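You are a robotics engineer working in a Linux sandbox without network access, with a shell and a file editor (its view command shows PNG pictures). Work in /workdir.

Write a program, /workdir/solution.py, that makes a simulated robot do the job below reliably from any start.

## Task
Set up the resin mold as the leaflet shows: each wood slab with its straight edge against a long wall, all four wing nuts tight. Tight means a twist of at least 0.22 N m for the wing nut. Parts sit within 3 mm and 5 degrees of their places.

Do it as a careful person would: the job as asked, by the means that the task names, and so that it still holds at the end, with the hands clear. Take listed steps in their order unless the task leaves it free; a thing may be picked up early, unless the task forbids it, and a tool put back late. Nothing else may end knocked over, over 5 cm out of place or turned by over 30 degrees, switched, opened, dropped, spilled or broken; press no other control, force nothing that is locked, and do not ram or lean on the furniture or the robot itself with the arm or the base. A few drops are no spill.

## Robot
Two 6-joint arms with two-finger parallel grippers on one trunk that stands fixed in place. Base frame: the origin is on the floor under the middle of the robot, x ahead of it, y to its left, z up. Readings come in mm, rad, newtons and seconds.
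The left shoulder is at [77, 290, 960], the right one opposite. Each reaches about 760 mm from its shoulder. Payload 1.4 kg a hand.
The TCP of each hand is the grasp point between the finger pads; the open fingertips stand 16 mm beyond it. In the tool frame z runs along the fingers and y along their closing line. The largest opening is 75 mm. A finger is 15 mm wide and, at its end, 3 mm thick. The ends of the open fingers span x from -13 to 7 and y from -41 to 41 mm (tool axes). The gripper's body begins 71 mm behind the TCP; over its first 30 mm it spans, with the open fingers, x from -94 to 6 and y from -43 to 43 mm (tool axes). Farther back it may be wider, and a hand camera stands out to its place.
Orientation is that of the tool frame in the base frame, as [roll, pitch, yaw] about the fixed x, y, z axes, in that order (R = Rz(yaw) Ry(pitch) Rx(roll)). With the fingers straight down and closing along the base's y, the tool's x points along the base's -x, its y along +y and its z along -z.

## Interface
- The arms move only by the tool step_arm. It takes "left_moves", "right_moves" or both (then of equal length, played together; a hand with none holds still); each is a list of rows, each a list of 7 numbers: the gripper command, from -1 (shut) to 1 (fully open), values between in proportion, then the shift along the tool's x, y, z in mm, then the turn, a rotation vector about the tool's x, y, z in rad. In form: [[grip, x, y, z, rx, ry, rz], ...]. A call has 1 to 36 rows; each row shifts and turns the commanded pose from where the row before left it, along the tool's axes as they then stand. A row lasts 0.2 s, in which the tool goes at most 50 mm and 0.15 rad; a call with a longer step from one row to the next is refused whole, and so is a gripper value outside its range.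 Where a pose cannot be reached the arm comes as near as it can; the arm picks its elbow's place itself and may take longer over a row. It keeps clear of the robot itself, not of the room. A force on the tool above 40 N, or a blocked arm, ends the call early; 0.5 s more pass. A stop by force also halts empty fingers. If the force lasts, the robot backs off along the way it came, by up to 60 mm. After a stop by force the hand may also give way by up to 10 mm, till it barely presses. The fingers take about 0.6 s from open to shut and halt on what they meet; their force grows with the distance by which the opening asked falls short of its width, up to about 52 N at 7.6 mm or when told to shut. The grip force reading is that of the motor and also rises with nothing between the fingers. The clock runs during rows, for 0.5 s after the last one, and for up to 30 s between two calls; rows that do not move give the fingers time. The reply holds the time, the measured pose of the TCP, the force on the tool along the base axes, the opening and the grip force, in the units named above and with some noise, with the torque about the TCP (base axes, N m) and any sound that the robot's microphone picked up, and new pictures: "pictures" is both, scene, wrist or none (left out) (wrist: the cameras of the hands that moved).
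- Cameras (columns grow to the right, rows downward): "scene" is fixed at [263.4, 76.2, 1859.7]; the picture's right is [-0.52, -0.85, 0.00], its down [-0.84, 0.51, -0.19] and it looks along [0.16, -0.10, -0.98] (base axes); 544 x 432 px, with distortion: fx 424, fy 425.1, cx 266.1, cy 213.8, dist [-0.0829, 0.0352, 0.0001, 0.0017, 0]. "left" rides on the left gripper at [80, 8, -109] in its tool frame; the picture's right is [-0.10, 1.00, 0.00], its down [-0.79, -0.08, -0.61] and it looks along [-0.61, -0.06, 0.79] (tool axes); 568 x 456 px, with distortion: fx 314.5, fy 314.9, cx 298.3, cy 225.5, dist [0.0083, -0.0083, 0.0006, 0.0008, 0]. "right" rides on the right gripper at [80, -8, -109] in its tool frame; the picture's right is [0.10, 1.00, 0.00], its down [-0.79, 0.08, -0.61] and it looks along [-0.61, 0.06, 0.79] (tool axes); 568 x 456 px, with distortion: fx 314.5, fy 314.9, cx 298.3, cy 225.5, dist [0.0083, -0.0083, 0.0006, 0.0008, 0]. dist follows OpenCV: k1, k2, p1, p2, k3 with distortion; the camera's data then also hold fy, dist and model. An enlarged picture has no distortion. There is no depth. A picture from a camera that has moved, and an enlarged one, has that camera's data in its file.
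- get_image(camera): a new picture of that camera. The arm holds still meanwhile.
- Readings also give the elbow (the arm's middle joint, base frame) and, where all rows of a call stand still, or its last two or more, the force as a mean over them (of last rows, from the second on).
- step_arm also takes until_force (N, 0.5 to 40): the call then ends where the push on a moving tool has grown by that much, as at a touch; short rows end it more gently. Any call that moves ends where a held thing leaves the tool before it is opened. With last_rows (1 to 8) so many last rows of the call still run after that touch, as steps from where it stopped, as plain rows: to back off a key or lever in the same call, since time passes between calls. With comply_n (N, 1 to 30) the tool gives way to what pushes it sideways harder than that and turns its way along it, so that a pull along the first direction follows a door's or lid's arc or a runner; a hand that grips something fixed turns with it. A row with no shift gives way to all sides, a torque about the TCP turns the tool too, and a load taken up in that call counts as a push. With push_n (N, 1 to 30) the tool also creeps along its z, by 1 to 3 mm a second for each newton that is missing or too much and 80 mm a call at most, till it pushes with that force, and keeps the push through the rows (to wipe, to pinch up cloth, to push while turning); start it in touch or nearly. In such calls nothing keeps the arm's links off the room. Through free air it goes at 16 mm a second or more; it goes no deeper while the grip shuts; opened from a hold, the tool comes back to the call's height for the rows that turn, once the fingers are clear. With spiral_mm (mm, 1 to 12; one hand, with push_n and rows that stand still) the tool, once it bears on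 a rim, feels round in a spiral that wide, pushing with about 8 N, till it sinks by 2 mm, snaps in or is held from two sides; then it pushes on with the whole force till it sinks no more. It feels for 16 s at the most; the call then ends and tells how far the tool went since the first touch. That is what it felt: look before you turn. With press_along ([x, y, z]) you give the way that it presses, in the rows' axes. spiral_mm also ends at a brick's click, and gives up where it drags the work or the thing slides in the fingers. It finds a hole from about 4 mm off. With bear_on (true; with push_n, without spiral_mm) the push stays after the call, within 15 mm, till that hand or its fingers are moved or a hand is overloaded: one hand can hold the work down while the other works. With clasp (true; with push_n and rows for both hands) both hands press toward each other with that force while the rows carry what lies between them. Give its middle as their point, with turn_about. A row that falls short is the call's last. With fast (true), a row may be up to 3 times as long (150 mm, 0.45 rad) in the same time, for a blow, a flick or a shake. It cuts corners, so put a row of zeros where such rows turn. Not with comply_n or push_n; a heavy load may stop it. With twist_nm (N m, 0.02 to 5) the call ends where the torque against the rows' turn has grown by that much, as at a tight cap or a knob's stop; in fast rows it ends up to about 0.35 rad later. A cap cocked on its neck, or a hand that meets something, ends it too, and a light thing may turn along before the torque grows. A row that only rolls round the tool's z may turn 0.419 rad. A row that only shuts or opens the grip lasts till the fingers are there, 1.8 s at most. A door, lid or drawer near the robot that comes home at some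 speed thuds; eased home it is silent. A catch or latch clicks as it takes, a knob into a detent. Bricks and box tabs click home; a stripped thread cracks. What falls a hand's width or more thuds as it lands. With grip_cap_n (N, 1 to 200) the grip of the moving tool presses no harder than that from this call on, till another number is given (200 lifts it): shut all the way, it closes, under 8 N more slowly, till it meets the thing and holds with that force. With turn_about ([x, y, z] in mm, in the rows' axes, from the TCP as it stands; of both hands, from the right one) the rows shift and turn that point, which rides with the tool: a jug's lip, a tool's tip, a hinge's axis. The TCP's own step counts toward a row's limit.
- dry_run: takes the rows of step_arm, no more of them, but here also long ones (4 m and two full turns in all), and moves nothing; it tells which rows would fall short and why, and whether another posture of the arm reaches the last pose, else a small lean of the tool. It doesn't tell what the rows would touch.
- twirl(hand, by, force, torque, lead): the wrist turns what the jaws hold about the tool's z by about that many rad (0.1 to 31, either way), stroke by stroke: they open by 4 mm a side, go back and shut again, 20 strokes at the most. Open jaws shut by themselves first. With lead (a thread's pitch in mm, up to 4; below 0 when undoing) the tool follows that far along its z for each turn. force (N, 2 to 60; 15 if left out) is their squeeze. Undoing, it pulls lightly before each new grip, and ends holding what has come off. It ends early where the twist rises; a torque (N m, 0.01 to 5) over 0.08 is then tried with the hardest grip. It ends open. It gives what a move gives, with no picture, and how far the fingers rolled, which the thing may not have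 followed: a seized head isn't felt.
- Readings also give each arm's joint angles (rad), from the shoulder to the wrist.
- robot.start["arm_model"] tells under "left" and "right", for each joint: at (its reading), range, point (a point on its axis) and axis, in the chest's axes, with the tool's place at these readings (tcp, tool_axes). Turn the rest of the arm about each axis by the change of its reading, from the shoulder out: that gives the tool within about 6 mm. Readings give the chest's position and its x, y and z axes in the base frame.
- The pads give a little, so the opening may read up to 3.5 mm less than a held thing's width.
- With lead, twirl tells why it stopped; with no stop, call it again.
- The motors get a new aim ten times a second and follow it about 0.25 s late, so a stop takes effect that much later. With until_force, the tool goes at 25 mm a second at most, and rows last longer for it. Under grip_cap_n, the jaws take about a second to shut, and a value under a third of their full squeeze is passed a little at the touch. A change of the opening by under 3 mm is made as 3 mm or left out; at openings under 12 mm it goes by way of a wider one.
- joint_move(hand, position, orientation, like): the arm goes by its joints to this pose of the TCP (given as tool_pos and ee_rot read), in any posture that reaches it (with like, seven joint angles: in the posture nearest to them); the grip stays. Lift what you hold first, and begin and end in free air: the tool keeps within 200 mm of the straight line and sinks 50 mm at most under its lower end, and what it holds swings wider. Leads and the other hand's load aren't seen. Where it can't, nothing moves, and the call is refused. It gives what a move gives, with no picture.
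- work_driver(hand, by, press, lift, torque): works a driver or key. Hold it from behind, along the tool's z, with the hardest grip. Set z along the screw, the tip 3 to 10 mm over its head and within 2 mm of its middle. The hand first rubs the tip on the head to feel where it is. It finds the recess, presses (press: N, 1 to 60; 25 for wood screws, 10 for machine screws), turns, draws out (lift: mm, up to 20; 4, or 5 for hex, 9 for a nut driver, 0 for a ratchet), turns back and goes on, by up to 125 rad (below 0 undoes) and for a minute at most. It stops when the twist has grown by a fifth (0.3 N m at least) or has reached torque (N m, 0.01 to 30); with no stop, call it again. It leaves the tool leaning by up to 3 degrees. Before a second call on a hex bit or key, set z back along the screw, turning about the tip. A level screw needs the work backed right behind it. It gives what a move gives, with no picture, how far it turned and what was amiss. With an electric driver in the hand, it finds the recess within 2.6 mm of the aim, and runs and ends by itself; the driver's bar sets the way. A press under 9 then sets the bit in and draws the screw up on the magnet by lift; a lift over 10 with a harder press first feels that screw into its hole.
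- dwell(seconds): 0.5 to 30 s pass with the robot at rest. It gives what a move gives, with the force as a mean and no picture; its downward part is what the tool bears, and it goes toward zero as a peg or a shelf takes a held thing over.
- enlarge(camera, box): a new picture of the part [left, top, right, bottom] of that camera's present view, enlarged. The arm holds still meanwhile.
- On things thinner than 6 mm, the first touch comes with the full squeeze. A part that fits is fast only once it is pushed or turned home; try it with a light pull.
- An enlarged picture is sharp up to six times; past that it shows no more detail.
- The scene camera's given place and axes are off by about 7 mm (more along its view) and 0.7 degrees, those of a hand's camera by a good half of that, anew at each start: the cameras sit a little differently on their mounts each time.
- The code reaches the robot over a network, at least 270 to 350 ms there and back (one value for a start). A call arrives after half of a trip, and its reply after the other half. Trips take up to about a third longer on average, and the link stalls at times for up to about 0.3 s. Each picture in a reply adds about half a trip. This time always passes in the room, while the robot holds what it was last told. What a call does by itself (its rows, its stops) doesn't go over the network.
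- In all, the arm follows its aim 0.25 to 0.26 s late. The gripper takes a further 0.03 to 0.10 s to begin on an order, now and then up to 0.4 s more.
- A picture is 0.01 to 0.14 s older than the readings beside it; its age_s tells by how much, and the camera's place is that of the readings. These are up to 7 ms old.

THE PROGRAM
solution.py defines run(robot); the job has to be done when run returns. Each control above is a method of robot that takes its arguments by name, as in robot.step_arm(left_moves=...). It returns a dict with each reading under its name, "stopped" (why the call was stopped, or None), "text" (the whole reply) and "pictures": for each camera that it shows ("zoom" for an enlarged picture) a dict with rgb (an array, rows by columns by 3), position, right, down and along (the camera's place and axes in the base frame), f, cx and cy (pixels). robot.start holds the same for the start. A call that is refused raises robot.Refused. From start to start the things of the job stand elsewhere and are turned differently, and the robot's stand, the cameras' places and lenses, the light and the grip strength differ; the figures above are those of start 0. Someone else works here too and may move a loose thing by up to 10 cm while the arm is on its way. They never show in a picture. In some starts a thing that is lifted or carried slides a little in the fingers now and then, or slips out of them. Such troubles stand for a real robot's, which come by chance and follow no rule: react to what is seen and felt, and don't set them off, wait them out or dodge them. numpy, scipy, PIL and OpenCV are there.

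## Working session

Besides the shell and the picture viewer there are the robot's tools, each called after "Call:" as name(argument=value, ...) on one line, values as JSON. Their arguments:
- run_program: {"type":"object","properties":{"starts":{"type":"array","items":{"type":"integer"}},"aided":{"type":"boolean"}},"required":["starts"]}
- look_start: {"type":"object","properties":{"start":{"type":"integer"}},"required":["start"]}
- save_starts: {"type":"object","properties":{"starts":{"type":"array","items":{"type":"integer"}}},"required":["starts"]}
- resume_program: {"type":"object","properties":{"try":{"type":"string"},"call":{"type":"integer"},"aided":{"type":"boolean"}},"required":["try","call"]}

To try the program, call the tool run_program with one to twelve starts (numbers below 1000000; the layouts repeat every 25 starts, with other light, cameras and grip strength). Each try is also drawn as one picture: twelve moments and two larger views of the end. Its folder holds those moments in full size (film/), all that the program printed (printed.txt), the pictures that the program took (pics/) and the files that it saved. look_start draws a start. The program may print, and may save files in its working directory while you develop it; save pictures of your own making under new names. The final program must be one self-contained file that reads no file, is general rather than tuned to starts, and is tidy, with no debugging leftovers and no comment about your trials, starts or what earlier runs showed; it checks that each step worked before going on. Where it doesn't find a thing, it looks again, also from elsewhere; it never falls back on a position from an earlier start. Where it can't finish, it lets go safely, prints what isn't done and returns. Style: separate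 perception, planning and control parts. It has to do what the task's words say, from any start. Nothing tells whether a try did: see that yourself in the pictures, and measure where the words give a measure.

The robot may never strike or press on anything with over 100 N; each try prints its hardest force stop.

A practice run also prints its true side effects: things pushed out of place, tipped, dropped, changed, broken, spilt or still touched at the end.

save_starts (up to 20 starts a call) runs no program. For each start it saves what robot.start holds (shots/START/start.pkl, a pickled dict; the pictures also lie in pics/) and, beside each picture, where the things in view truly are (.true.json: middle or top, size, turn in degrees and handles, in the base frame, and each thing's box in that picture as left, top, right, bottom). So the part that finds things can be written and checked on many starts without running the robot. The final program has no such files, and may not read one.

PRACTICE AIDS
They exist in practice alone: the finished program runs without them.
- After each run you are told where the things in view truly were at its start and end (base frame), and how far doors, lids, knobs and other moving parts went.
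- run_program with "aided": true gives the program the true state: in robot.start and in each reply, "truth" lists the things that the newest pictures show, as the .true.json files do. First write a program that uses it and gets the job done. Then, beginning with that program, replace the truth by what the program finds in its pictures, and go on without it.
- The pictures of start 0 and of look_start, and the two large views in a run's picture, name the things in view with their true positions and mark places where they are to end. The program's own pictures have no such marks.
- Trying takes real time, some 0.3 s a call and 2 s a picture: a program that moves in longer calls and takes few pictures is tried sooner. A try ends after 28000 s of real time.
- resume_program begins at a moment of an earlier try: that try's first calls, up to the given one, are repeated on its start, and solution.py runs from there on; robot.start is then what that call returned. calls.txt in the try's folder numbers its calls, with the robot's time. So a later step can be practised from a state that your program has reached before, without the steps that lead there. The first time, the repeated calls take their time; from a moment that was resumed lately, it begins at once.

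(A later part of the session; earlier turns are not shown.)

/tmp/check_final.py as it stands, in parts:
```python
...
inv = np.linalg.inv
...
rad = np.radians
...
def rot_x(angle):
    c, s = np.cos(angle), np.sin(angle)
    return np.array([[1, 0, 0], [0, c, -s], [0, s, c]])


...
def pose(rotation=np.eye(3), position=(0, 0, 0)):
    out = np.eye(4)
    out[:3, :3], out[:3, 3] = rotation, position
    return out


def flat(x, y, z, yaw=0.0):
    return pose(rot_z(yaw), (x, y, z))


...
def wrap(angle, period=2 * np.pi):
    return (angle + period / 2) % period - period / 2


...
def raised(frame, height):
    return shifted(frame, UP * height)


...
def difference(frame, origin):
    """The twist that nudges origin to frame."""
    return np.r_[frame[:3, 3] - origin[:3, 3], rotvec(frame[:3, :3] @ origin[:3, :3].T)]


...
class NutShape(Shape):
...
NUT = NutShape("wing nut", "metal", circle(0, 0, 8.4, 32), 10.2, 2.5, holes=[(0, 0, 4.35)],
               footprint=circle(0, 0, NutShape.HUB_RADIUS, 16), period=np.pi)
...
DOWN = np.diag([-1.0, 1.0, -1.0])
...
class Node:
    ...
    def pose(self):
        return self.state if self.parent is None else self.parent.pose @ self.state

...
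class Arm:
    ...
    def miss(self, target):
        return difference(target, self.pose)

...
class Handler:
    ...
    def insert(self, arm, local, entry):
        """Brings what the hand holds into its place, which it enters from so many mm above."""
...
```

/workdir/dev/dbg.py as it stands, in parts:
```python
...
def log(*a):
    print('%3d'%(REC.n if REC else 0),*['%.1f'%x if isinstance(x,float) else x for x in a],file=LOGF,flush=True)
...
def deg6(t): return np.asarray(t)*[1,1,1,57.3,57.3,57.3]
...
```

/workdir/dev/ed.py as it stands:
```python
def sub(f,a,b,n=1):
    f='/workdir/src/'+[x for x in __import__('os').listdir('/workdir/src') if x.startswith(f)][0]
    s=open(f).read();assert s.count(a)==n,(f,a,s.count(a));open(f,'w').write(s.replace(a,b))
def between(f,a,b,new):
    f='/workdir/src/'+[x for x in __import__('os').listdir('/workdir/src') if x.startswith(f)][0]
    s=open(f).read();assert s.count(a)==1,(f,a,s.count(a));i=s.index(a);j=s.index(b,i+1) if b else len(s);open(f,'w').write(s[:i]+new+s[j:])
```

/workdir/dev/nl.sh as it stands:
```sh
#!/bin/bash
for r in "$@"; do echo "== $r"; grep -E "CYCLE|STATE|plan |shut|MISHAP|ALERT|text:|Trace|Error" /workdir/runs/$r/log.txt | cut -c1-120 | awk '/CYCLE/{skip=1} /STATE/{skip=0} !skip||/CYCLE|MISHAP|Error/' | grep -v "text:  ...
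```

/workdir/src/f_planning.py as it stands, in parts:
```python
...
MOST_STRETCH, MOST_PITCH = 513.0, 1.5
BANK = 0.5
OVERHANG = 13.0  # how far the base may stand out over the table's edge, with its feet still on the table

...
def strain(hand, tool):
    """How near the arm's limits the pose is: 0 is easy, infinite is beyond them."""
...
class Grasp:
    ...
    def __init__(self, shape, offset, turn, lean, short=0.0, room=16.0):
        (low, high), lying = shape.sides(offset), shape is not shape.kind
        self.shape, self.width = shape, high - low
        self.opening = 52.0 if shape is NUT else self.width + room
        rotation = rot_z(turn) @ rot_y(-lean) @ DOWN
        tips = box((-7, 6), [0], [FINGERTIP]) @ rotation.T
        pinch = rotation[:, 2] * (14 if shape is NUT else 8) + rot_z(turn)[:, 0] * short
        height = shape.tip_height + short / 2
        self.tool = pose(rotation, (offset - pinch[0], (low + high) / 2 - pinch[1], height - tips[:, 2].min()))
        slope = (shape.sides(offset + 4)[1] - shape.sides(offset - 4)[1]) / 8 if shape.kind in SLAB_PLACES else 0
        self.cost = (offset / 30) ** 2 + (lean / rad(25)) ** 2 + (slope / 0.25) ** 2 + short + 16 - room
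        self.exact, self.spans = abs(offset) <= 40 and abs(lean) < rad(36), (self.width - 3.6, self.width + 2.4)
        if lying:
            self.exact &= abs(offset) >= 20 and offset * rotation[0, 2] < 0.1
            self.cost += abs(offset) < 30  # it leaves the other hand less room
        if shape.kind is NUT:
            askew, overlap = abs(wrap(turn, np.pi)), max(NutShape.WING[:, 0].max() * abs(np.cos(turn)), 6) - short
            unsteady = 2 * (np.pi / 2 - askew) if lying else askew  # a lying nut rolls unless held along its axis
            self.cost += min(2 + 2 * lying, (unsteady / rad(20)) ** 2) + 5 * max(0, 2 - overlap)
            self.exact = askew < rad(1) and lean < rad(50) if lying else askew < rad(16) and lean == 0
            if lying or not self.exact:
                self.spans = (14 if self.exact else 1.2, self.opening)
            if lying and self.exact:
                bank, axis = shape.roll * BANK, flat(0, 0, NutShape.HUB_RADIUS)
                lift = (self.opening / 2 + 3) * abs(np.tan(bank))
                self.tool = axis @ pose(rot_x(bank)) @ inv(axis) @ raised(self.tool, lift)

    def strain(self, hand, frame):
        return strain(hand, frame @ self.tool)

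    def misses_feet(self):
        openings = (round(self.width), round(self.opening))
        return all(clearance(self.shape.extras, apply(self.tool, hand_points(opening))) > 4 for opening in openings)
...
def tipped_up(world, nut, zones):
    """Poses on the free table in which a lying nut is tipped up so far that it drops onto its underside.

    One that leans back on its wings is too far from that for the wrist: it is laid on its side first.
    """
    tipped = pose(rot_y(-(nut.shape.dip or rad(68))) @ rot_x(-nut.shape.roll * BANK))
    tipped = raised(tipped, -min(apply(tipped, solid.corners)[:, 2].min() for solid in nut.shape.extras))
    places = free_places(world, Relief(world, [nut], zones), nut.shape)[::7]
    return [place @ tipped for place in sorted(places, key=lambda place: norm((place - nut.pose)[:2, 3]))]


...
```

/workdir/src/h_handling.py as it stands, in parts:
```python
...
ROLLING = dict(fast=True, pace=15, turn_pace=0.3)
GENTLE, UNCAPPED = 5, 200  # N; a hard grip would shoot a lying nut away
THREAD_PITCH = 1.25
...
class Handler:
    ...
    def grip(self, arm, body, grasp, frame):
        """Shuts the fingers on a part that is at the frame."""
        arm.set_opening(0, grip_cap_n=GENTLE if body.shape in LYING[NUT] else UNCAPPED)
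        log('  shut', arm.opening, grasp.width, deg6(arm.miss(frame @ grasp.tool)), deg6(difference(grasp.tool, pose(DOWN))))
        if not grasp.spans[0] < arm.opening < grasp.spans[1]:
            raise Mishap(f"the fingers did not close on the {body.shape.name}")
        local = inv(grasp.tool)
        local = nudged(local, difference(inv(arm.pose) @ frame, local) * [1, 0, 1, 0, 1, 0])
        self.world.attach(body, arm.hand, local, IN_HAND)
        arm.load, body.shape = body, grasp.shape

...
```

```bash
cd /workdir; cp dev/final_048.py solution.py; bash dev/nl.sh 056_start171 056_start163
```

```text
== 056_start171
 20 CYCLE 0 0 5
 25 MISHAP the is not where it was
 44 MISHAP the right arm was stopped: stopped in row 6 (right hand): the held thing left the tool; the commanded pose is
 54 STATE [up, up, up, L0]
 54 plan right True 7.6 [313.3 -234.9] [314. -240.]
 62 shut 16.6 36.0 [-6.9 -1.7 -3.3 -0.3 1.2 0.3] [6.1 -0. 17.2 61.6 -0. 169.2]
 71 STATE [up, up, up, up]
 71 CYCLE 1 0.5 5
 89 STATE [up, up, up, L2]
 89 plan right True 5.4 [312.1 -240.1] [314. -240.]
 97 shut 37.6 36.0 [0.4 -1. 0.6 -0.1 -0.4 0.1] [3.1 -0. 18.1 23.5 -0. 178.5]
108 STATE [up, up, up, L0]
108 plan left True 6.3 [322.8 -237. ] [314. -240.]
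118 shut 37.6 36.0 [1.4 -3. 2.8 -0.7 -0.3 0.1] [4. -2.9 23.9 10.9 21.9 2.1]
120 text: left hand out of reach, approached as far as the arm can: row 22 (row 22: the arm would meet the robots bo
122 text: left hand out of reach, approached as far as the arm can: row 2 (row 2: the arm would meet the robots body
126 STATE [up, up, up, up]
126 CYCLE 2 0.8 5
128 MISHAP the left arm did not get where it was sent
146 STATE [up, up, up, L1]
146 plan right True 7.6 [340. -245.1] [336. -240.]
154 shut 37.4 36.0 [3.6 1.3 2.6 0.1 -0.7 0.1] [6.1 5.3 25.6 58.9 25.1 161.8]
162 STATE [up, up, up, up]
162 CYCLE 3 0.5 12
182 STATE [up, up, up, L2]
182 plan right True 5.4 [332.9 -241.4] [336. -240.]
188 shut 37.2 36.0 [0.1 1.7 0.9 0.1 -0.3 0.2] [3.1 -0. 18.1 23.5 -0. 178.5]
196 STATE [up, up, up, L0]
196 plan right True 7.6 [341.4 -246.4] [336. -240.]
203 shut 37.2 36.0 [-0.4 -1.1 1.9 -0.2 0.1 0.3] [6.1 -2.6 22.6 -60. 15.9 -165. ]
211 STATE [up, up, up, up]
211 CYCLE 4 0 5
226 STATE [up, up, up, L2]
226 plan right True 6.3 [577.1 -189.2] [512. -315.]
232 shut 37.6 36.0 [0.1 -0. 1.9 0.1 -0.1 0.3] [3.1 -0. 18.1 23.5 -0. 178.5]
240 STATE [up, up, up, L1]
240 plan right True 6.4 [505.2 -319.8] [512. -315.]
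249 shut 0.0 36.0 [0. -2.6 1. -0.2 0. -0.2] [4. 0. 18.6 0. 22. 0. ]
249 MISHAP the fingers did not close on the wing nut
258 STATE [up, up, up, up]
258 CYCLE 5 0.5 5
273 STATE [L0, up, up, up]
273 plan right True 7.6 [426.3 -232.6] [424. -240.]
281 shut 37.4 36.0 [3.2 -0.6 2.3 -0.3 -0.7 -0.1] [6.1 -2.6 22.6 -60. 15.9 -165. ]
289 STATE [up, up, up, up]
289 CYCLE 6 0.8 5
303 STATE [L2, up, up, up]
303 plan right True 5.4 [358.3 -241.6] [358. -240.]
309 shut 37.7 36.0 [1.4 -0.4 0.9 -0. -0.1 -0.1] [3.1 -0. 18.1 23.5 -0. 178.5]
320 STATE [L1, up, up, up]
320 plan left True 7.6 [353. -247.1] [358. 560.]
329 shut 37.8 36.0 [1.9 -3.6 4.1 -1. -0.8 -0. ] [6.1 5.3 25.6 58.9 25.1 161.8]
338 STATE [up, up, up, up]
338 CYCLE 7 0.5 12
338 MISHAP Traceback (most recent call last):
TypeError: cannot unpack non-iterable NoneType object
341 MISHAP Traceback (most recent call last):
TypeError: cannot unpack non-iterable NoneType object
344 MISHAP Traceback (most recent call last):
TypeError: cannot unpack non-iterable NoneType object
347 MISHAP Traceback (most recent call last):
TypeError: cannot unpack non-iterable NoneType object
350 MISHAP Traceback (most recent call last):
TypeError: cannot unpack non-iterable NoneType object
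353 MISHAP Traceback (most recent call last):
TypeError: cannot unpack non-iterable NoneType object
356 MISHAP Traceback (most recent call last):
TypeError: cannot unpack non-iterable NoneType object
359 MISHAP Traceback (most recent call last):
TypeError: cannot unpack non-iterable NoneType object
362 MISHAP Traceback (most recent call last):
TypeError: cannot unpack non-iterable NoneType object
365 MISHAP Traceback (most recent call last):
TypeError: cannot unpack non-iterable NoneType object
368 MISHAP Traceback (most recent call last):
TypeError: cannot unpack non-iterable NoneType object
371 MISHAP Traceback (most recent call last):
TypeError: cannot unpack non-iterable NoneType object
== 056_start163
 20 CYCLE 0 0 5
 33 STATE [up, L1, up, up]
 33 plan right True 7.6 [440.8 -217.2] [436. -215.]
 39 shut 36.4 36.0 [1.2 -0.6 0.3 -0.1 0.2 0.2] [6.1 -0. 17.2 61.6 -0. 169.2]
 43 MISHAP the right arm was stopped: stopped in row 3 (right hand): the held thing left the tool; the commanded pose is
 51 MISHAP there is no place to put the down
 60 STATE [up, up, up, up]
 60 CYCLE 1 0.5 5
 80 STATE [up, L2, up, up]
 80 plan right True 5.4 [369.5 -165.6] [348. -165.]
 88 shut 37.5 36.0 [0.2 0. 0.3 -0.1 -0.1 0.1] [3.1 -0. 18.1 23.5 -0. 178.5]
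 99 STATE [up, L0, up, up]
 99 plan right True 5.8 [351.9 -170.1] [348. -165.]
107 shut 37.5 36.0 [0.3 -0.4 1.9 -0.1 -0.2 -0. ] [4. -2.9 23.9 10.9 21.9 2.1]
115 STATE [up, up, up, up]
115 CYCLE 2 0.8 5
128 STATE [up, L2, up, up]
128 plan right True 5.4 [407.9 -267.1] [392. -265.]
135 shut 37.5 36.0 [0.2 0.2 0.5 -0.1 -0.1 0. ] [3.1 -0. 18.1 23.5 -0. 178.5]
146 STATE [up, L1, up, up]
146 plan right True 5.8 [385.3 -269.6] [392. -265.]
152 shut 37.9 36.0 [0.5 -1.1 3.1 -0.7 0.1 -0.2] [4. 5.7 26.9 -17.4 21.8 -3.4]
160 STATE [up, up, up, up]
160 CYCLE 3 0.5 12
175 STATE [up, L2, up, up]
175 plan right True 5.4 [390.4 -265.4] [392. -265.]
181 shut 37.2 36.0 [0.8 -0.7 0.5 -0.2 -0.8 -0. ] [3.1 -0. 18.1 23.5 -0. 178.5]
192 STATE [up, L1, up, up]
192 plan right True 5.8 [385.2 -271.4] [392. -265.]
198 shut 37.2 36.0 [1.1 -1.8 1.9 -0.4 -0.4 -0.1] [4. 2.9 23.9 -10.9 21.9 -2.1]
206 STATE [up, up, up, up]
206 CYCLE 4 0 5
224 STATE [up, L2, up, up]
224 plan right True 5.4 [365. -266.1] [370. -265.]
230 shut 37.6 36.0 [0.8 -0.5 0.8 0.2 -0.2 -0. ] [3.1 -0. 18.1 23.5 -0. 178.5]
241 STATE [up, L0, up, up]
241 plan right True 5.8 [371.2 -272. ] [370. -290.]
248 shut 36.6 36.0 [-0.3 -1.3 0.6 0. -0.1 0. ] [4. 0. 18.6 0. 22. 0. ]
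252 MISHAP the right arm was stopped: stopped in row 3 (right hand): the held thing left the tool; the commanded pose is
260 MISHAP there is no place to put the down
269 STATE [up, up, up, up]
269 CYCLE 5 0.5 5
281 STATE [up, L2, up, up]
281 plan right True 5.4 [367.5 -115.9] [370. -115.]
287 shut 37.6 36.0 [1.7 1.3 0.7 0.1 -0.1 -0.1] [3.1 -0. 18.1 23.5 -0. 178.5]
304 STATE [up, L1, up, up]
304 plan right True 5.8 [370. -121.9] [370. -115.]
310 shut 37.5 36.0 [2.5 0.5 2.7 0. -0.6 -0.1] [4. 2.9 23.9 -10.9 21.9 -2.1]
318 STATE [up, up, up, up]
318 CYCLE 6 0.8 5
330 STATE [up, L2, up, up]
330 plan right True 5.4 [367.1 -239.8] [370. -240.]
336 shut 37.0 36.0 [2. 0.7 0.8 0.2 -0.5 -0. ] [3.1 -0. 18.1 23.5 -0. 178.5]
347 STATE [up, L1, up, up]
347 plan right True 7.6 [376.2 -243.5] [392. -240.]
354 shut 37.5 36.0 [6.5 1.4 2.9 0.3 -1.6 0.2] [6.1 5.3 25.6 58.9 25.1 161.8]
362 STATE [up, up, up, up]
362 CYCLE 7 0.5 12
380 STATE [up, L2, up, up]
380 plan right True 5.4 [387. -237.7] [392. -240.]
386 shut 37.2 36.0 [0.7 0.2 0.8 0. -0. 0.1] [3.1 -0. 18.1 23.5 -0. 178.5]
397 STATE [up, L0, up, up]
397 plan right True 5.8 [392.6 -246.9] [392. -240.]
403 shut 37.2 36.0 [-1.4 -0.3 2.2 -0.3 0.3 0.1] [4. -2.9 23.9 10.9 21.9 2.1]
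411 STATE [up, up, up, up]
```

```bash
cd /workdir; grep -n "robots body\|robot.s body" runs/*/log.txt | cut -c1-260 | head -20; cat dev/cp.py; sed -n '/^class Hand/,/^class /p' src/c_belief.py
```

```text
runs/056_start171/log.txt:317:120    text: left hand out of reach, approached as far as the arm can: row 22 (row 22: the arm would meet the robot's body; short by 2.0 mm and 0.07 rad)
runs/056_start171/log.txt:319:122    text: left hand out of reach, approached as far as the arm can: row 2 (row 2: the arm would meet the robot's body; short by 3.0 mm and 0.017 rad)
# offline: load a checkpoint
exec(open('/workdir/dev/core.py').read())
import os;os.chdir('/tmp')
exec(open('/workdir/dev/dbg.py').read())
os.chdir('/workdir')
def load(run,cp): return Unpick(open('/workdir/runs/%s/cp_%s.pkl'%(run,cp),'rb')).load()[1]
def calls(run):
    f=open('/workdir/runs/%s/calls.pkl'%run,'rb');out=[]
    while True:
        try: out.append(pickle.load(f))
        except EOFError: return out
def decode(d): return {**d,'pictures':{c:{**p,'rgb':cv2.imdecode(p['rgb'],1)} for c,p in d.get('pictures',{}).items()}}
class Tape:
    Refused=KeyError
    def __init__(s,run,n,first=0): s.c=calls(run);s.i=n-first;s.start=decode(s.c[s.i][2])
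    def __getattr__(s,name):
        def f(**k):
            s.i+=1;n,kk,d=s.c[s.i];assert n==name,(n,name);return decode(d)
        return f
def replay(run,cp,first=0):
    global LOGF
    os.chdir('/tmp');p='/workdir/runs/%s/cp_%s.pkl'%(run,cp);n=Unpick(open(p,'rb')).load()[0]
    return restore(Tape(run,n,first),p)
def marks(W,sight,v,k=4,bodies=None):
    im=cv2.resize(v.rgb.astype(np.uint8),None,fx=k,fy=k,interpolation=cv2.INTER_CUBIC);lens=sight.camera.pose
    zoom=v.focal[0]/sight.views[0].focal[0]
    for b in bodies or W.known():
        e=find_edges(v,lens,b,W.blockers(sight,b),np.ceil(2.5*zoom))
        if e is None: continue
        P,ac,fo,me,w=e;px=v.project(apply(inv(lens)@b.pose,P));er=(px*ac).sum(1,keepdims=True)-fo
        ok=((abs(er)<.6+.5*zoom)&(me>.04)).any(1)
        for p,o in zip(px,ok): cv2.circle(im,(int(round(p[0]*k+(k-1)/2)),int(round(p[1]*k+(k-1)/2))),2,(0,255,0) if o else (255,0,0),-1)
    return im
class Hand(Node):
    """Where a tool truly is, given the readings: the arm's foot, joints and links are all a little off."""
    FOOT, ZERO, FLEX, PLAY = (slice(6 * i, 6 * i + 6) for i in range(4))
    USUAL = np.r_[0, 0, 0, 0, -0.014, 0, np.zeros(6), 0, 0.0012, 0.002, 0.012, 0.005, 0, np.zeros(6)]
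    PLAY_SPREAD = np.array([2.2, 1.0, 1.2, 1.6, 1.6, 1.5]) / 1000
    SPREAD = np.r_[2, 2, 2, 0.003, 0.006, 0.001, 0.012, 0.015, 0.012, 0.035, 0.035, 0.045,
                   0, 0.001, 0.002, 0.01, 0.015, 0, PLAY_SPREAD]

    def __init__(self, foot):
        super().__init__(None, self.USUAL)
        self.foot, self.joints, self.torques = foot, np.zeros(6), np.zeros(6)

    def read(self, joints):
        self.joints, self.torques = joints, weight_torques(joints)

    def errors(self, torques):
        return self.state[self.ZERO] + self.state[self.FLEX] * torques + self.state[self.PLAY]

    @property
    def true_foot(self):
        return nudged(self.foot, self.state[self.FOOT])

    @property
    def pose(self):
        return self.true_foot @ arm_chain(self.joints + self.errors(self.torques))[2]

    def true_joints(self, tool):
        """How the joints truly stand with the tool at this pose, and the arm's stretch."""
        return arm_joints(inv(self.true_foot) @ tool)

    def readings(self, true_joints):
        return true_joints - self.errors(weight_torques(true_joints))

    def joints_for(self, tool):
        """The joint readings at which the tool is truly at this pose, or as near it as the arm reaches."""
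        return bent(self.readings(self.true_joints(tool)[0]), 0.42)

    def pose_at(self, joints):
        return self.true_foot @ arm_chain(joints + self.errors(weight_torques(joints)))[2]

    def step(self, change):
        self.state = self.state + change

    def twists(self):
        foot = self.true_foot
        points, axes, _ = arm_chain(self.joints + self.errors(self.torques))
        axes = axes @ foot[:3, :3].T
        joints = np.c_[np.cross(apply(foot, points), axes), axes].T
        return np.hstack([Node(None, foot).twists(), joints, joints * self.torques, joints])


class Belief:
```

```bash
cd /workdir; python - <<'E'
import sys; sys.path.insert(0,'dev')
from ed import *
between('f_',"""        if shape.kind is NUT:
            askew""","""    def strain(self, hand, frame):""",'''        if shape.kind is NUT:
            self.suit_nut(turn, lean, short, lying)

    def suit_nut(self, turn, lean, short, lying):
        """An upright nut is best held by its hub, a lying one along its axis; it is stood up by its wing tips."""
        askew, overlap = abs(wrap(turn, np.pi)), max(NutShape.WING[:, 0].max() * abs(np.cos(turn)), 6) - short
        unsteady = 2 * (np.pi / 2 - askew) if lying else askew
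        self.cost += min(2 + 2 * lying, (unsteady / rad(20)) ** 2) + 5 * max(0, 2 - overlap)
        self.exact = askew < rad(1) and lean < rad(50) if lying else askew < rad(16) and lean == 0
        if lying or not self.exact:
            self.spans = (14 if self.exact else 1.2, self.opening)
        if lying and self.exact:
            bank, axis = BANK * self.shape.roll, flat(0, 0, NutShape.HUB_RADIUS)
            lift = (self.opening / 2 + 3) * abs(np.tan(bank))
            self.tool = axis @ pose(rot_x(bank)) @ inv(axis) @ raised(self.tool, lift)

''')
sub('f_',"BANK = 0.5\n","BANK = 0.6  # the share of a lying nut's roll by which the hand tilts, so that the wing tips do not skid on the pads\n")
sub('f_',"rot_x(-nut.shape.roll * BANK)","rot_x(-BANK * nut.shape.roll)")
sub('h_',"GENTLE, UNCAPPED = 5, 200","GENTLE, UNCAPPED = 6, 200")
sub('h_',"log('  shut', arm.opening, grasp.width, deg6(arm.miss(frame @ grasp.tool)), deg6(difference(grasp.tool, pose(DOWN))))","log('  shut', arm.opening, grasp.width, deg6(difference(grasp.tool, pose(DOWN)))[3:])")
E
python dev/final.py /tmp/check_final.py; sed -n '/^class Grasp/,/^def holds/p' src/f_planning.py; python dev/mk.py dbg.py x14.py
```

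```text
unused run
unused local edges _eye
unused top set()
undefined set()
2749 lines
class Grasp:
    """A way to hold a part by its long sides, with the tool leaning about its closing line.

    Only an exact grasp will do for mounting a part, or for standing a lying one up. Short is by how much
    the fingertips stop before a nut's middle, room by how much the fingers open wider than the part.
    Fingers that have shut on the part as they should stand apart by something between the spans.
    """

    def __init__(self, shape, offset, turn, lean, short=0.0, room=16.0):
        (low, high), lying = shape.sides(offset), shape is not shape.kind
        self.shape, self.width = shape, high - low
        self.opening = 52.0 if shape is NUT else self.width + room
        rotation = rot_z(turn) @ rot_y(-lean) @ DOWN
        tips = box((-7, 6), [0], [FINGERTIP]) @ rotation.T
        pinch = rotation[:, 2] * (14 if shape is NUT else 8) + rot_z(turn)[:, 0] * short
        height = shape.tip_height + short / 2
        self.tool = pose(rotation, (offset - pinch[0], (low + high) / 2 - pinch[1], height - tips[:, 2].min()))
        slope = (shape.sides(offset + 4)[1] - shape.sides(offset - 4)[1]) / 8 if shape.kind in SLAB_PLACES else 0
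        self.cost = (offset / 30) ** 2 + (lean / rad(25)) ** 2 + (slope / 0.25) ** 2 + short + 16 - room
        self.exact, self.spans = abs(offset) <= 40 and abs(lean) < rad(36), (self.width - 3.6, self.width + 2.4)
        if lying:
            self.exact &= abs(offset) >= 20 and offset * rotation[0, 2] < 0.1
            self.cost += abs(offset) < 30  # it leaves the other hand less room
        if shape.kind is NUT:
            self.suit_nut(turn, lean, short, lying)

    def suit_nut(self, turn, lean, short, lying):
        """An upright nut is best held by its hub, a lying one along its axis; it is stood up by its wing tips."""
        askew, overlap = abs(wrap(turn, np.pi)), max(NutShape.WING[:, 0].max() * abs(np.cos(turn)), 6) - short
        unsteady = 2 * (np.pi / 2 - askew) if lying else askew
        self.cost += min(2 + 2 * lying, (unsteady / rad(20)) ** 2) + 5 * max(0, 2 - overlap)
        self.exact = askew < rad(1) and lean < rad(50) if lying else askew < rad(16) and lean == 0
        if lying or not self.exact:
            self.spans = (14 if self.exact else 1.2, self.opening)
        if lying and self.exact:
            bank, axis = BANK * self.shape.roll, flat(0, 0, NutShape.HUB_RADIUS)
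            lift = (self.opening / 2 + 3) * abs(np.tan(bank))
            self.tool = axis @ pose(rot_x(bank)) @ inv(axis) @ raised(self.tool, lift)

    def strain(self, hand, frame):
        return strain(hand, frame @ self.tool)

    def misses_feet(self):
        openings = (round(self.width), round(self.opening))
        return all(clearance(self.shape.extras, apply(self.tool, hand_points(opening))) > 4 for opening in openings)

    def fits(self, relief, frame, opening):
        return relief.clearance(apply(frame @ self.tool, hand_points(round(opening))), 2) > 1


@functools.cache
def grasps(shape):
    """The ways to hold a shape, the best first."""
    if shape.kind is NUT:
        leans = [*((lean, 0) for lean in (-22, 0, 15, 30, 40, 47, 53)), (55, 4), (56, 8), (57, 12), (58, 16)]
        ways = [(0 if shape is NUT else 2.5 * np.cos(2 * turn) - 1.5, turn, rad(lean), short)
                for turn in rad(np.arange(0, 360, 15)) for lean, short in leans]
    else:
        offsets = [offset for offset in range(-60, 61, 10) if abs(offset) < shape.length / 3]
        ends = [side * (shape.length / 2 - inset) for side in (-1, 1) for inset in (12, 35)]
        ways = [*itertools.product(offsets, (0, np.pi), rad([-22, -11, 0, 10, 20, 28, 35, 43])),
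                *itertools.product(ends, (0, np.pi), rad([0, 20, 35])),
                *itertools.product(offsets[::2], (0, np.pi), rad([0, 20, 35]), [0], [5])]
    options = sorted((Grasp(shape, *way) for way in ways), key=lambda grasp: grasp.cost)
    return [grasp for grasp in options if shape.kind is not BAR or grasp.misses_feet()]


def holds(arms, relief, frame, candidates, opening=None):
```

Call:
run_program(starts=[171,159,163,168], aided=false)

```text
start 171: the program ran to its end; ended at 783 s after 236 calls; force stops 0; side effects: none; picture: runs/057_start171/film.png
truly, at the start (base frame, mm): long mold wall middle [441.0, 406.0, 753.0], turned -2.0 degrees; short mold wall middle [274.0, 337.0, 753.0], turned -1.0 degrees; walnut slab middle [383.0, -36.0, 749.0], turned 9.0 degrees; clamp bar middle [368.0, 497.0, 749.0], turned -87.0 degrees; long mold wall middle [455.0, 447.0, 753.0], turned 0.0 degrees; short mold wall middle [311.0, 99.0, 753.0], turned -158.0 degrees; maple slab middle [392.0, -127.0, 749.0], turned -5.0 degrees; clamp bar middle [452.0, 633.0, 749.0], turned 59.0 degrees; wing nut middle [314.0, -275.0, 750.0], turned 5.0 degrees; wing nut middle [373.0, -260.0, 750.0], turned -111.0 degrees; wing nut middle [527.0, -239.0, 750.0], turned 47.0 degrees; wing nut middle [561.0, -84.0, 750.0], turned -103.0 degrees; mold base middle [470.0, 200.0, 772.0], turned -90.0 degrees; mold leaflet middle [714.0, 222.0, 873.0], turned -90.0 degrees
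truly, at the end (base frame, mm): long mold wall middle [441.0, 406.0, 753.0], turned -2.0 degrees; short mold wall middle [274.0, 337.0, 753.0], turned -1.0 degrees; walnut slab middle [383.0, -36.0, 749.0], turned 9.0 degrees; clamp bar middle [368.0, 497.0, 749.0], turned -87.0 degrees; long mold wall middle [455.0, 447.0, 753.0], turned 0.0 degrees; short mold wall middle [311.0, 99.0, 753.0], turned -158.0 degrees; maple slab middle [392.0, -127.0, 749.0], turned -5.0 degrees; clamp bar middle [452.0, 633.0, 749.0], turned 59.0 degrees; wing nut middle [585.0, -298.0, 750.0], turned -15.0 degrees; wing nut middle [603.0, -181.0, 750.0], turned 77.0 degrees; wing nut middle [527.0, -239.0, 750.0], turned 47.0 degrees; wing nut middle [561.0, -84.0, 750.0], turned -103.0 degrees
0 True 42 ['up', 'up', 'up', 'up']
1 True 20 ['up', 'up', 'up', 'up']
2 True 11 ['up', 'up', 'up', 'up']
3 True 73 ['up', 'up', 'up', 'up']
4 True 6 ['up', 'up', 'up', 'up']

start 159: the program ran to its end; ended at 746 s after 213 calls; force stops 0; side effects: none; picture: runs/057_start159/film.png
truly, at the start (base frame, mm): long mold wall middle [565.0, 259.0, 753.0], turned 2.0 degrees; short mold wall middle [387.0, 249.0, 753.0], turned 7.0 degrees; walnut slab middle [490.0, -152.0, 749.0], turned 5.0 degrees; clamp bar middle [461.0, 549.0, 749.0], turned -99.0 degrees; long mold wall middle [609.0, 315.0, 753.0], turned 3.0 degrees; short mold wall middle [373.0, 73.0, 753.0], turned -11.0 degrees; maple slab middle [612.0, -244.0, 749.0], turned 1.0 degrees; clamp bar middle [617.0, 412.0, 749.0], turned -121.0 degrees; wing nut middle [397.0, -333.0, 750.0], turned 25.0 degrees; wing nut middle [563.0, -307.0, 750.0], turned 160.0 degrees; wing nut middle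 [509.0, -408.0, 750.0], turned 56.0 degrees; wing nut middle [617.0, -415.0, 750.0], turned 107.0 degrees; mold base middle [570.0, 50.0, 772.0], turned -90.0 degrees
truly, at the end (base frame, mm): long mold wall middle [565.0, 259.0, 753.0], turned 2.0 degrees; short mold wall middle [387.0, 249.0, 753.0], turned 7.0 degrees; walnut slab middle [490.0, -152.0, 749.0], turned 5.0 degrees; clamp bar middle [461.0, 549.0, 749.0], turned -99.0 degrees; long mold wall middle [609.0, 315.0, 753.0], turned 3.0 degrees; short mold wall middle [373.0, 73.0, 753.0], turned -11.0 degrees; maple slab middle [612.0, -244.0, 749.0], turned 1.0 degrees; clamp bar middle [617.0, 412.0, 749.0], turned -121.0 degrees; wing nut middle [448.0, -367.0, 750.0], turned 95.0 degrees; wing nut middle [563.0, -307.0, 750.0], turned 160.0 degrees; wing nut middle [394.0, -306.0, 750.0], turned 153.0 degrees; wing nut middle [617.0, -415.0, 750.0], turned 107.0 degrees
0 True 19 ['up', 'up', 'up', 'up']
1 True 19 ['up', 'up', 'up', 'up']
2 True 19 ['up', 'up', 'up', 'up']
3 True 5 ['up', 'up', 'up', 'up']
4 True 61 ['up', 'up', 'up', 'up']

start 163: the program ran to its end; ended at 539 s after 155 calls; force stops 0; side effects: none; picture: runs/057_start163/film.png
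truly, at the start (base frame, mm): long mold wall middle [498.0, 396.0, 753.0], turned -5.0 degrees; short mold wall middle [372.0, 280.0, 753.0], turned 7.0 degrees; walnut slab middle [527.0, -14.0, 749.0], turned -1.0 degrees; clamp bar middle [407.0, 540.0, 749.0], turned 91.0 degrees; long mold wall middle [533.0, 471.0, 753.0], turned 3.0 degrees; short mold wall middle [382.0, 54.0, 753.0], turned 4.0 degrees; maple slab middle [544.0, -100.0, 749.0], turned 4.0 degrees; clamp bar middle [468.0, 600.0, 749.0], turned 79.0 degrees; wing nut middle [358.0, -194.0, 750.0], turned 20.0 degrees; wing nut middle [508.0, -201.0, 750.0], turned 116.0 degrees; wing nut middle [494.0, -291.0, 750.0], turned -34.0 degrees; wing nut middle [570.0, -256.0, 750.0], turned -116.0 degrees; mold base middle [520.0, 200.0, 772.0], turned -90.0 degrees
truly, at the end (base frame, mm): long mold wall middle [498.0, 396.0, 753.0], turned -5.0 degrees; short mold wall middle [372.0, 280.0, 753.0], turned 7.0 degrees; walnut slab middle [527.0, -14.0, 749.0], turned -1.0 degrees; clamp bar middle [407.0, 540.0, 749.0], turned 91.0 degrees; long mold wall middle [533.0, 471.0, 753.0], turned 3.0 degrees; short mold wall middle [382.0, 54.0, 753.0], turned 4.0 degrees; maple slab middle [544.0, -100.0, 749.0], turned 4.0 degrees; clamp bar middle [468.0, 600.0, 749.0], turned 79.0 degrees; wing nut middle [358.0, -194.0, 750.0], turned 20.0 degrees; wing nut middle [508.0, -201.0, 750.0], turned 116.0 degrees; wing nut middle [368.0, -75.0, 750.0], turned -23.0 degrees; wing nut middle [570.0, -256.0, 750.0], turned -116.0 degrees
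0 True 20 ['up', 'up', 'up', 'up']
1 True 6 ['up', 'up', 'up', 'up']
2 True 20 ['up', 'up', 'up', 'up']
3 True 6 ['up', 'up', 'up', 'up']
4 True 23 ['up', 'up', 'up', 'up']

start 168: the program ran to its end; ended at 598 s after 170 calls; force stops 0; side effects: none; picture: runs/057_start168/film.png
truly, at the start (base frame, mm): long mold wall middle [515.0, 264.0, 753.0], turned 16.0 degrees; short mold wall middle [403.0, 126.0, 753.0], turned 7.0 degrees; walnut slab middle [559.0, -138.0, 749.0], turned -4.0 degrees; clamp bar middle [504.0, 527.0, 749.0], turned 71.0 degrees; long mold wall middle [534.0, 345.0, 753.0], turned 1.0 degrees; short mold wall middle [399.0, -57.0, 753.0], turned -1.0 degrees; maple slab middle [553.0, -231.0, 749.0], turned 5.0 degrees; clamp bar middle [605.0, 411.0, 749.0], turned -97.0 degrees; wing nut middle [407.0, -313.0, 750.0], turned -80.0 degrees; wing nut middle [492.0, -424.0, 750.0], turned 150.0 degrees; wing nut middle [557.0, -401.0, 750.0], turned -148.0 degrees; wing nut middle [566.0, -335.0, 750.0], turned -63.0 degrees; mold base middle [570.0, 50.0, 772.0], turned -90.0 degrees
truly, at the end (base frame, mm): long mold wall middle [515.0, 264.0, 753.0], turned 16.0 degrees; short mold wall middle [403.0, 126.0, 753.0], turned 7.0 degrees; walnut slab middle [559.0, -138.0, 749.0], turned -4.0 degrees; clamp bar middle [504.0, 527.0, 749.0], turned 71.0 degrees; long mold wall middle [534.0, 345.0, 753.0], turned 1.0 degrees; short mold wall middle [399.0, -57.0, 753.0], turned -1.0 degrees; maple slab middle [553.0, -231.0, 749.0], turned 5.0 degrees; clamp bar middle [605.0, 411.0, 749.0], turned -97.0 degrees; wing nut middle [438.0, -361.0, 750.0], turned -27.0 degrees; wing nut middle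 [492.0, -424.0, 750.0], turned 150.0 degrees; wing nut middle [557.0, -401.0, 750.0], turned -148.0 degrees; wing nut middle [566.0, -335.0, 750.0], turned -63.0 degrees
0 True 5 ['up', 'up', 'up', 'up']
1 True 5 ['up', 'up', 'up', 'up']
2 True 5 ['up', 'up', 'up', 'up']
3 True 19 ['up', 'up', 'up', 'up']
4 True 53 ['up', 'up', 'up', 'up']
```

```bash
cd /workdir; python dev/final.py; cp solution.py dev/final_058.py; rm -rf src_058; cp -r src src_058; bash dev/nl.sh 057_start171 057_start159 057_start163 057_start168
```

```text
unused run
unused local edges _eye
unused top set()
undefined set()
2749 lines
== 057_start171
 20 CYCLE 0
 39 STATE [L2, up, up, up]
 39 plan right True 5.4 [407.5 -281.5] [402. -265.]
 47 shut 37.4 36.0 [23.5 -0. 178.5]
 58 STATE [L0, up, up, up]
 58 plan right True 7.6 [406.2 -270.3] [402. -265.]
 66 shut 37.6 36.0 [-59.7 19. -164. ]
 75 STATE [up, up, up, up]
 75 CYCLE 1
 92 STATE [L0, up, up, up]
 92 plan right True 7.6 [408.6 -261. ] [424. -240.]
 98 shut 37.7 36.0 [-59.7 19. -164. ]
106 STATE [up, up, up, up]
106 CYCLE 2
128 STATE [up, up, up, up]
128 CYCLE 3
130 MISHAP the is not where it was
152 STATE [L2, up, up, L0]
152 plan right True 5.0 [415. -316.4] [402. -315.]
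159 shut 37.6 36.0 [0. 0. 0.]
170 STATE [L2, up, up, L0]
170 plan right True 5.0 [402.6 -320.5] [402. -315.]
177 shut 37.6 36.0 [0. 0. 0.]
188 STATE [L0, up, up, L0]
188 plan right True 5.8 [402.6 -318.8] [402. -315.]
194 shut 37.6 36.0 [13. 21.9 2.5]
202 STATE [up, up, up, L0]
202 plan right True 7.6 [563.8 -187. ] [578. -290.]
208 shut 37.4 36.0 [-59.7 19. -164. ]
219 STATE [up, up, up, up]
219 CYCLE 4
236 STATE [up, up, up, up]
== 057_start159
 19 CYCLE 0
 36 STATE [up, up, L1, up]
 36 plan left True 7.6 [422.9 11.2] [408. -40.]
 42 shut 37.8 36.0 [59.7 19. 164. ]
 50 STATE [up, up, up, up]
 50 CYCLE 1
 69 STATE [up, up, L0, up]
 69 plan right True 7.6 [418.5 -320.2] [430. -315.]
 75 shut 37.8 36.0 [-59.7 19. -164. ]
 83 STATE [up, up, up, up]
 83 CYCLE 2
 99 STATE [up, up, L1, up]
 99 plan right True 7.6 [407.2 -315.6] [386. -315.]
105 shut 37.8 36.0 [59.7 19. 164. ]
113 STATE [up, up, up, up]
113 CYCLE 3
129 STATE [up, up, up, up]
129 CYCLE 4
134 MISHAP the is not where it was
153 STATE [up, up, L2, L1]
153 plan right True 5.0 [464.9 -375.2] [474. -365.]
159 shut 37.4 36.0 [0. 0. 0.]
167 STATE [up, up, L0, L1]
167 plan right False 8.8 [471.8 -367.7] [474. -365.]
172 shut 15.6 36.0 [-0. -0. -90.]
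180 STATE [up, up, L0, L1]
180 plan right True 5.8 [474. -365.4] [474. -365.]
186 shut 37.4 36.0 [13. 21.9 2.5]
194 STATE [up, up, up, L1]
194 plan right True 7.6 [421.7 -296.3] [408. -290.]
201 shut 37.4 36.0 [59.7 19. 164. ]
209 STATE [up, up, up, up]
== 057_start163
 20 CYCLE 0
 37 STATE [L0, up, up, up]
 37 plan right True 7.6 [455.4 -262.7] [458. -265.]
 43 shut 37.4 36.0 [-59.7 19. -164. ]
 51 STATE [up, up, up, up]
 51 CYCLE 1
 68 STATE [up, up, up, up]
 68 CYCLE 2
 86 STATE [L0, up, up, up]
 86 plan right True 5.8 [464.6 -269.9] [458. -265.]
 92 shut 37.4 36.0 [13. 21.9 2.5]
100 STATE [up, up, up, up]
100 CYCLE 3
117 STATE [up, up, up, up]
117 CYCLE 4
134 STATE [L1, up, up, up]
134 plan left True 6.8 [363.5 -98.6] [370. -90.]
143 shut 37.6 36.0 [-13. 21.9 -2.5]
151 STATE [up, up, up, up]
== 057_start168
 19 CYCLE 0
 36 STATE [up, up, up, up]
 36 CYCLE 1
 54 STATE [up, up, up, up]
 54 CYCLE 2
 72 STATE [up, up, up, up]
 72 CYCLE 3
 88 STATE [L1, up, up, up]
 88 plan right True 7.6 [461.5 -345. ] [448. -340.]
 94 shut 37.6 36.0 [59.7 19. 164. ]
102 STATE [up, up, up, up]
102 CYCLE 4
133 STATE [L2, up, up, up]
133 plan right True 5.4 [450. -337.] [448. -340.]
139 shut 37.4 36.0 [23.5 -0. 178.5]
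150 STATE [L1, up, up, up]
150 plan right True 5.8 [444.9 -347. ] [448. -340.]
158 shut 37.6 36.0 [-13. 21.9 -2.5]
166 STATE [up, up, up, up]
```

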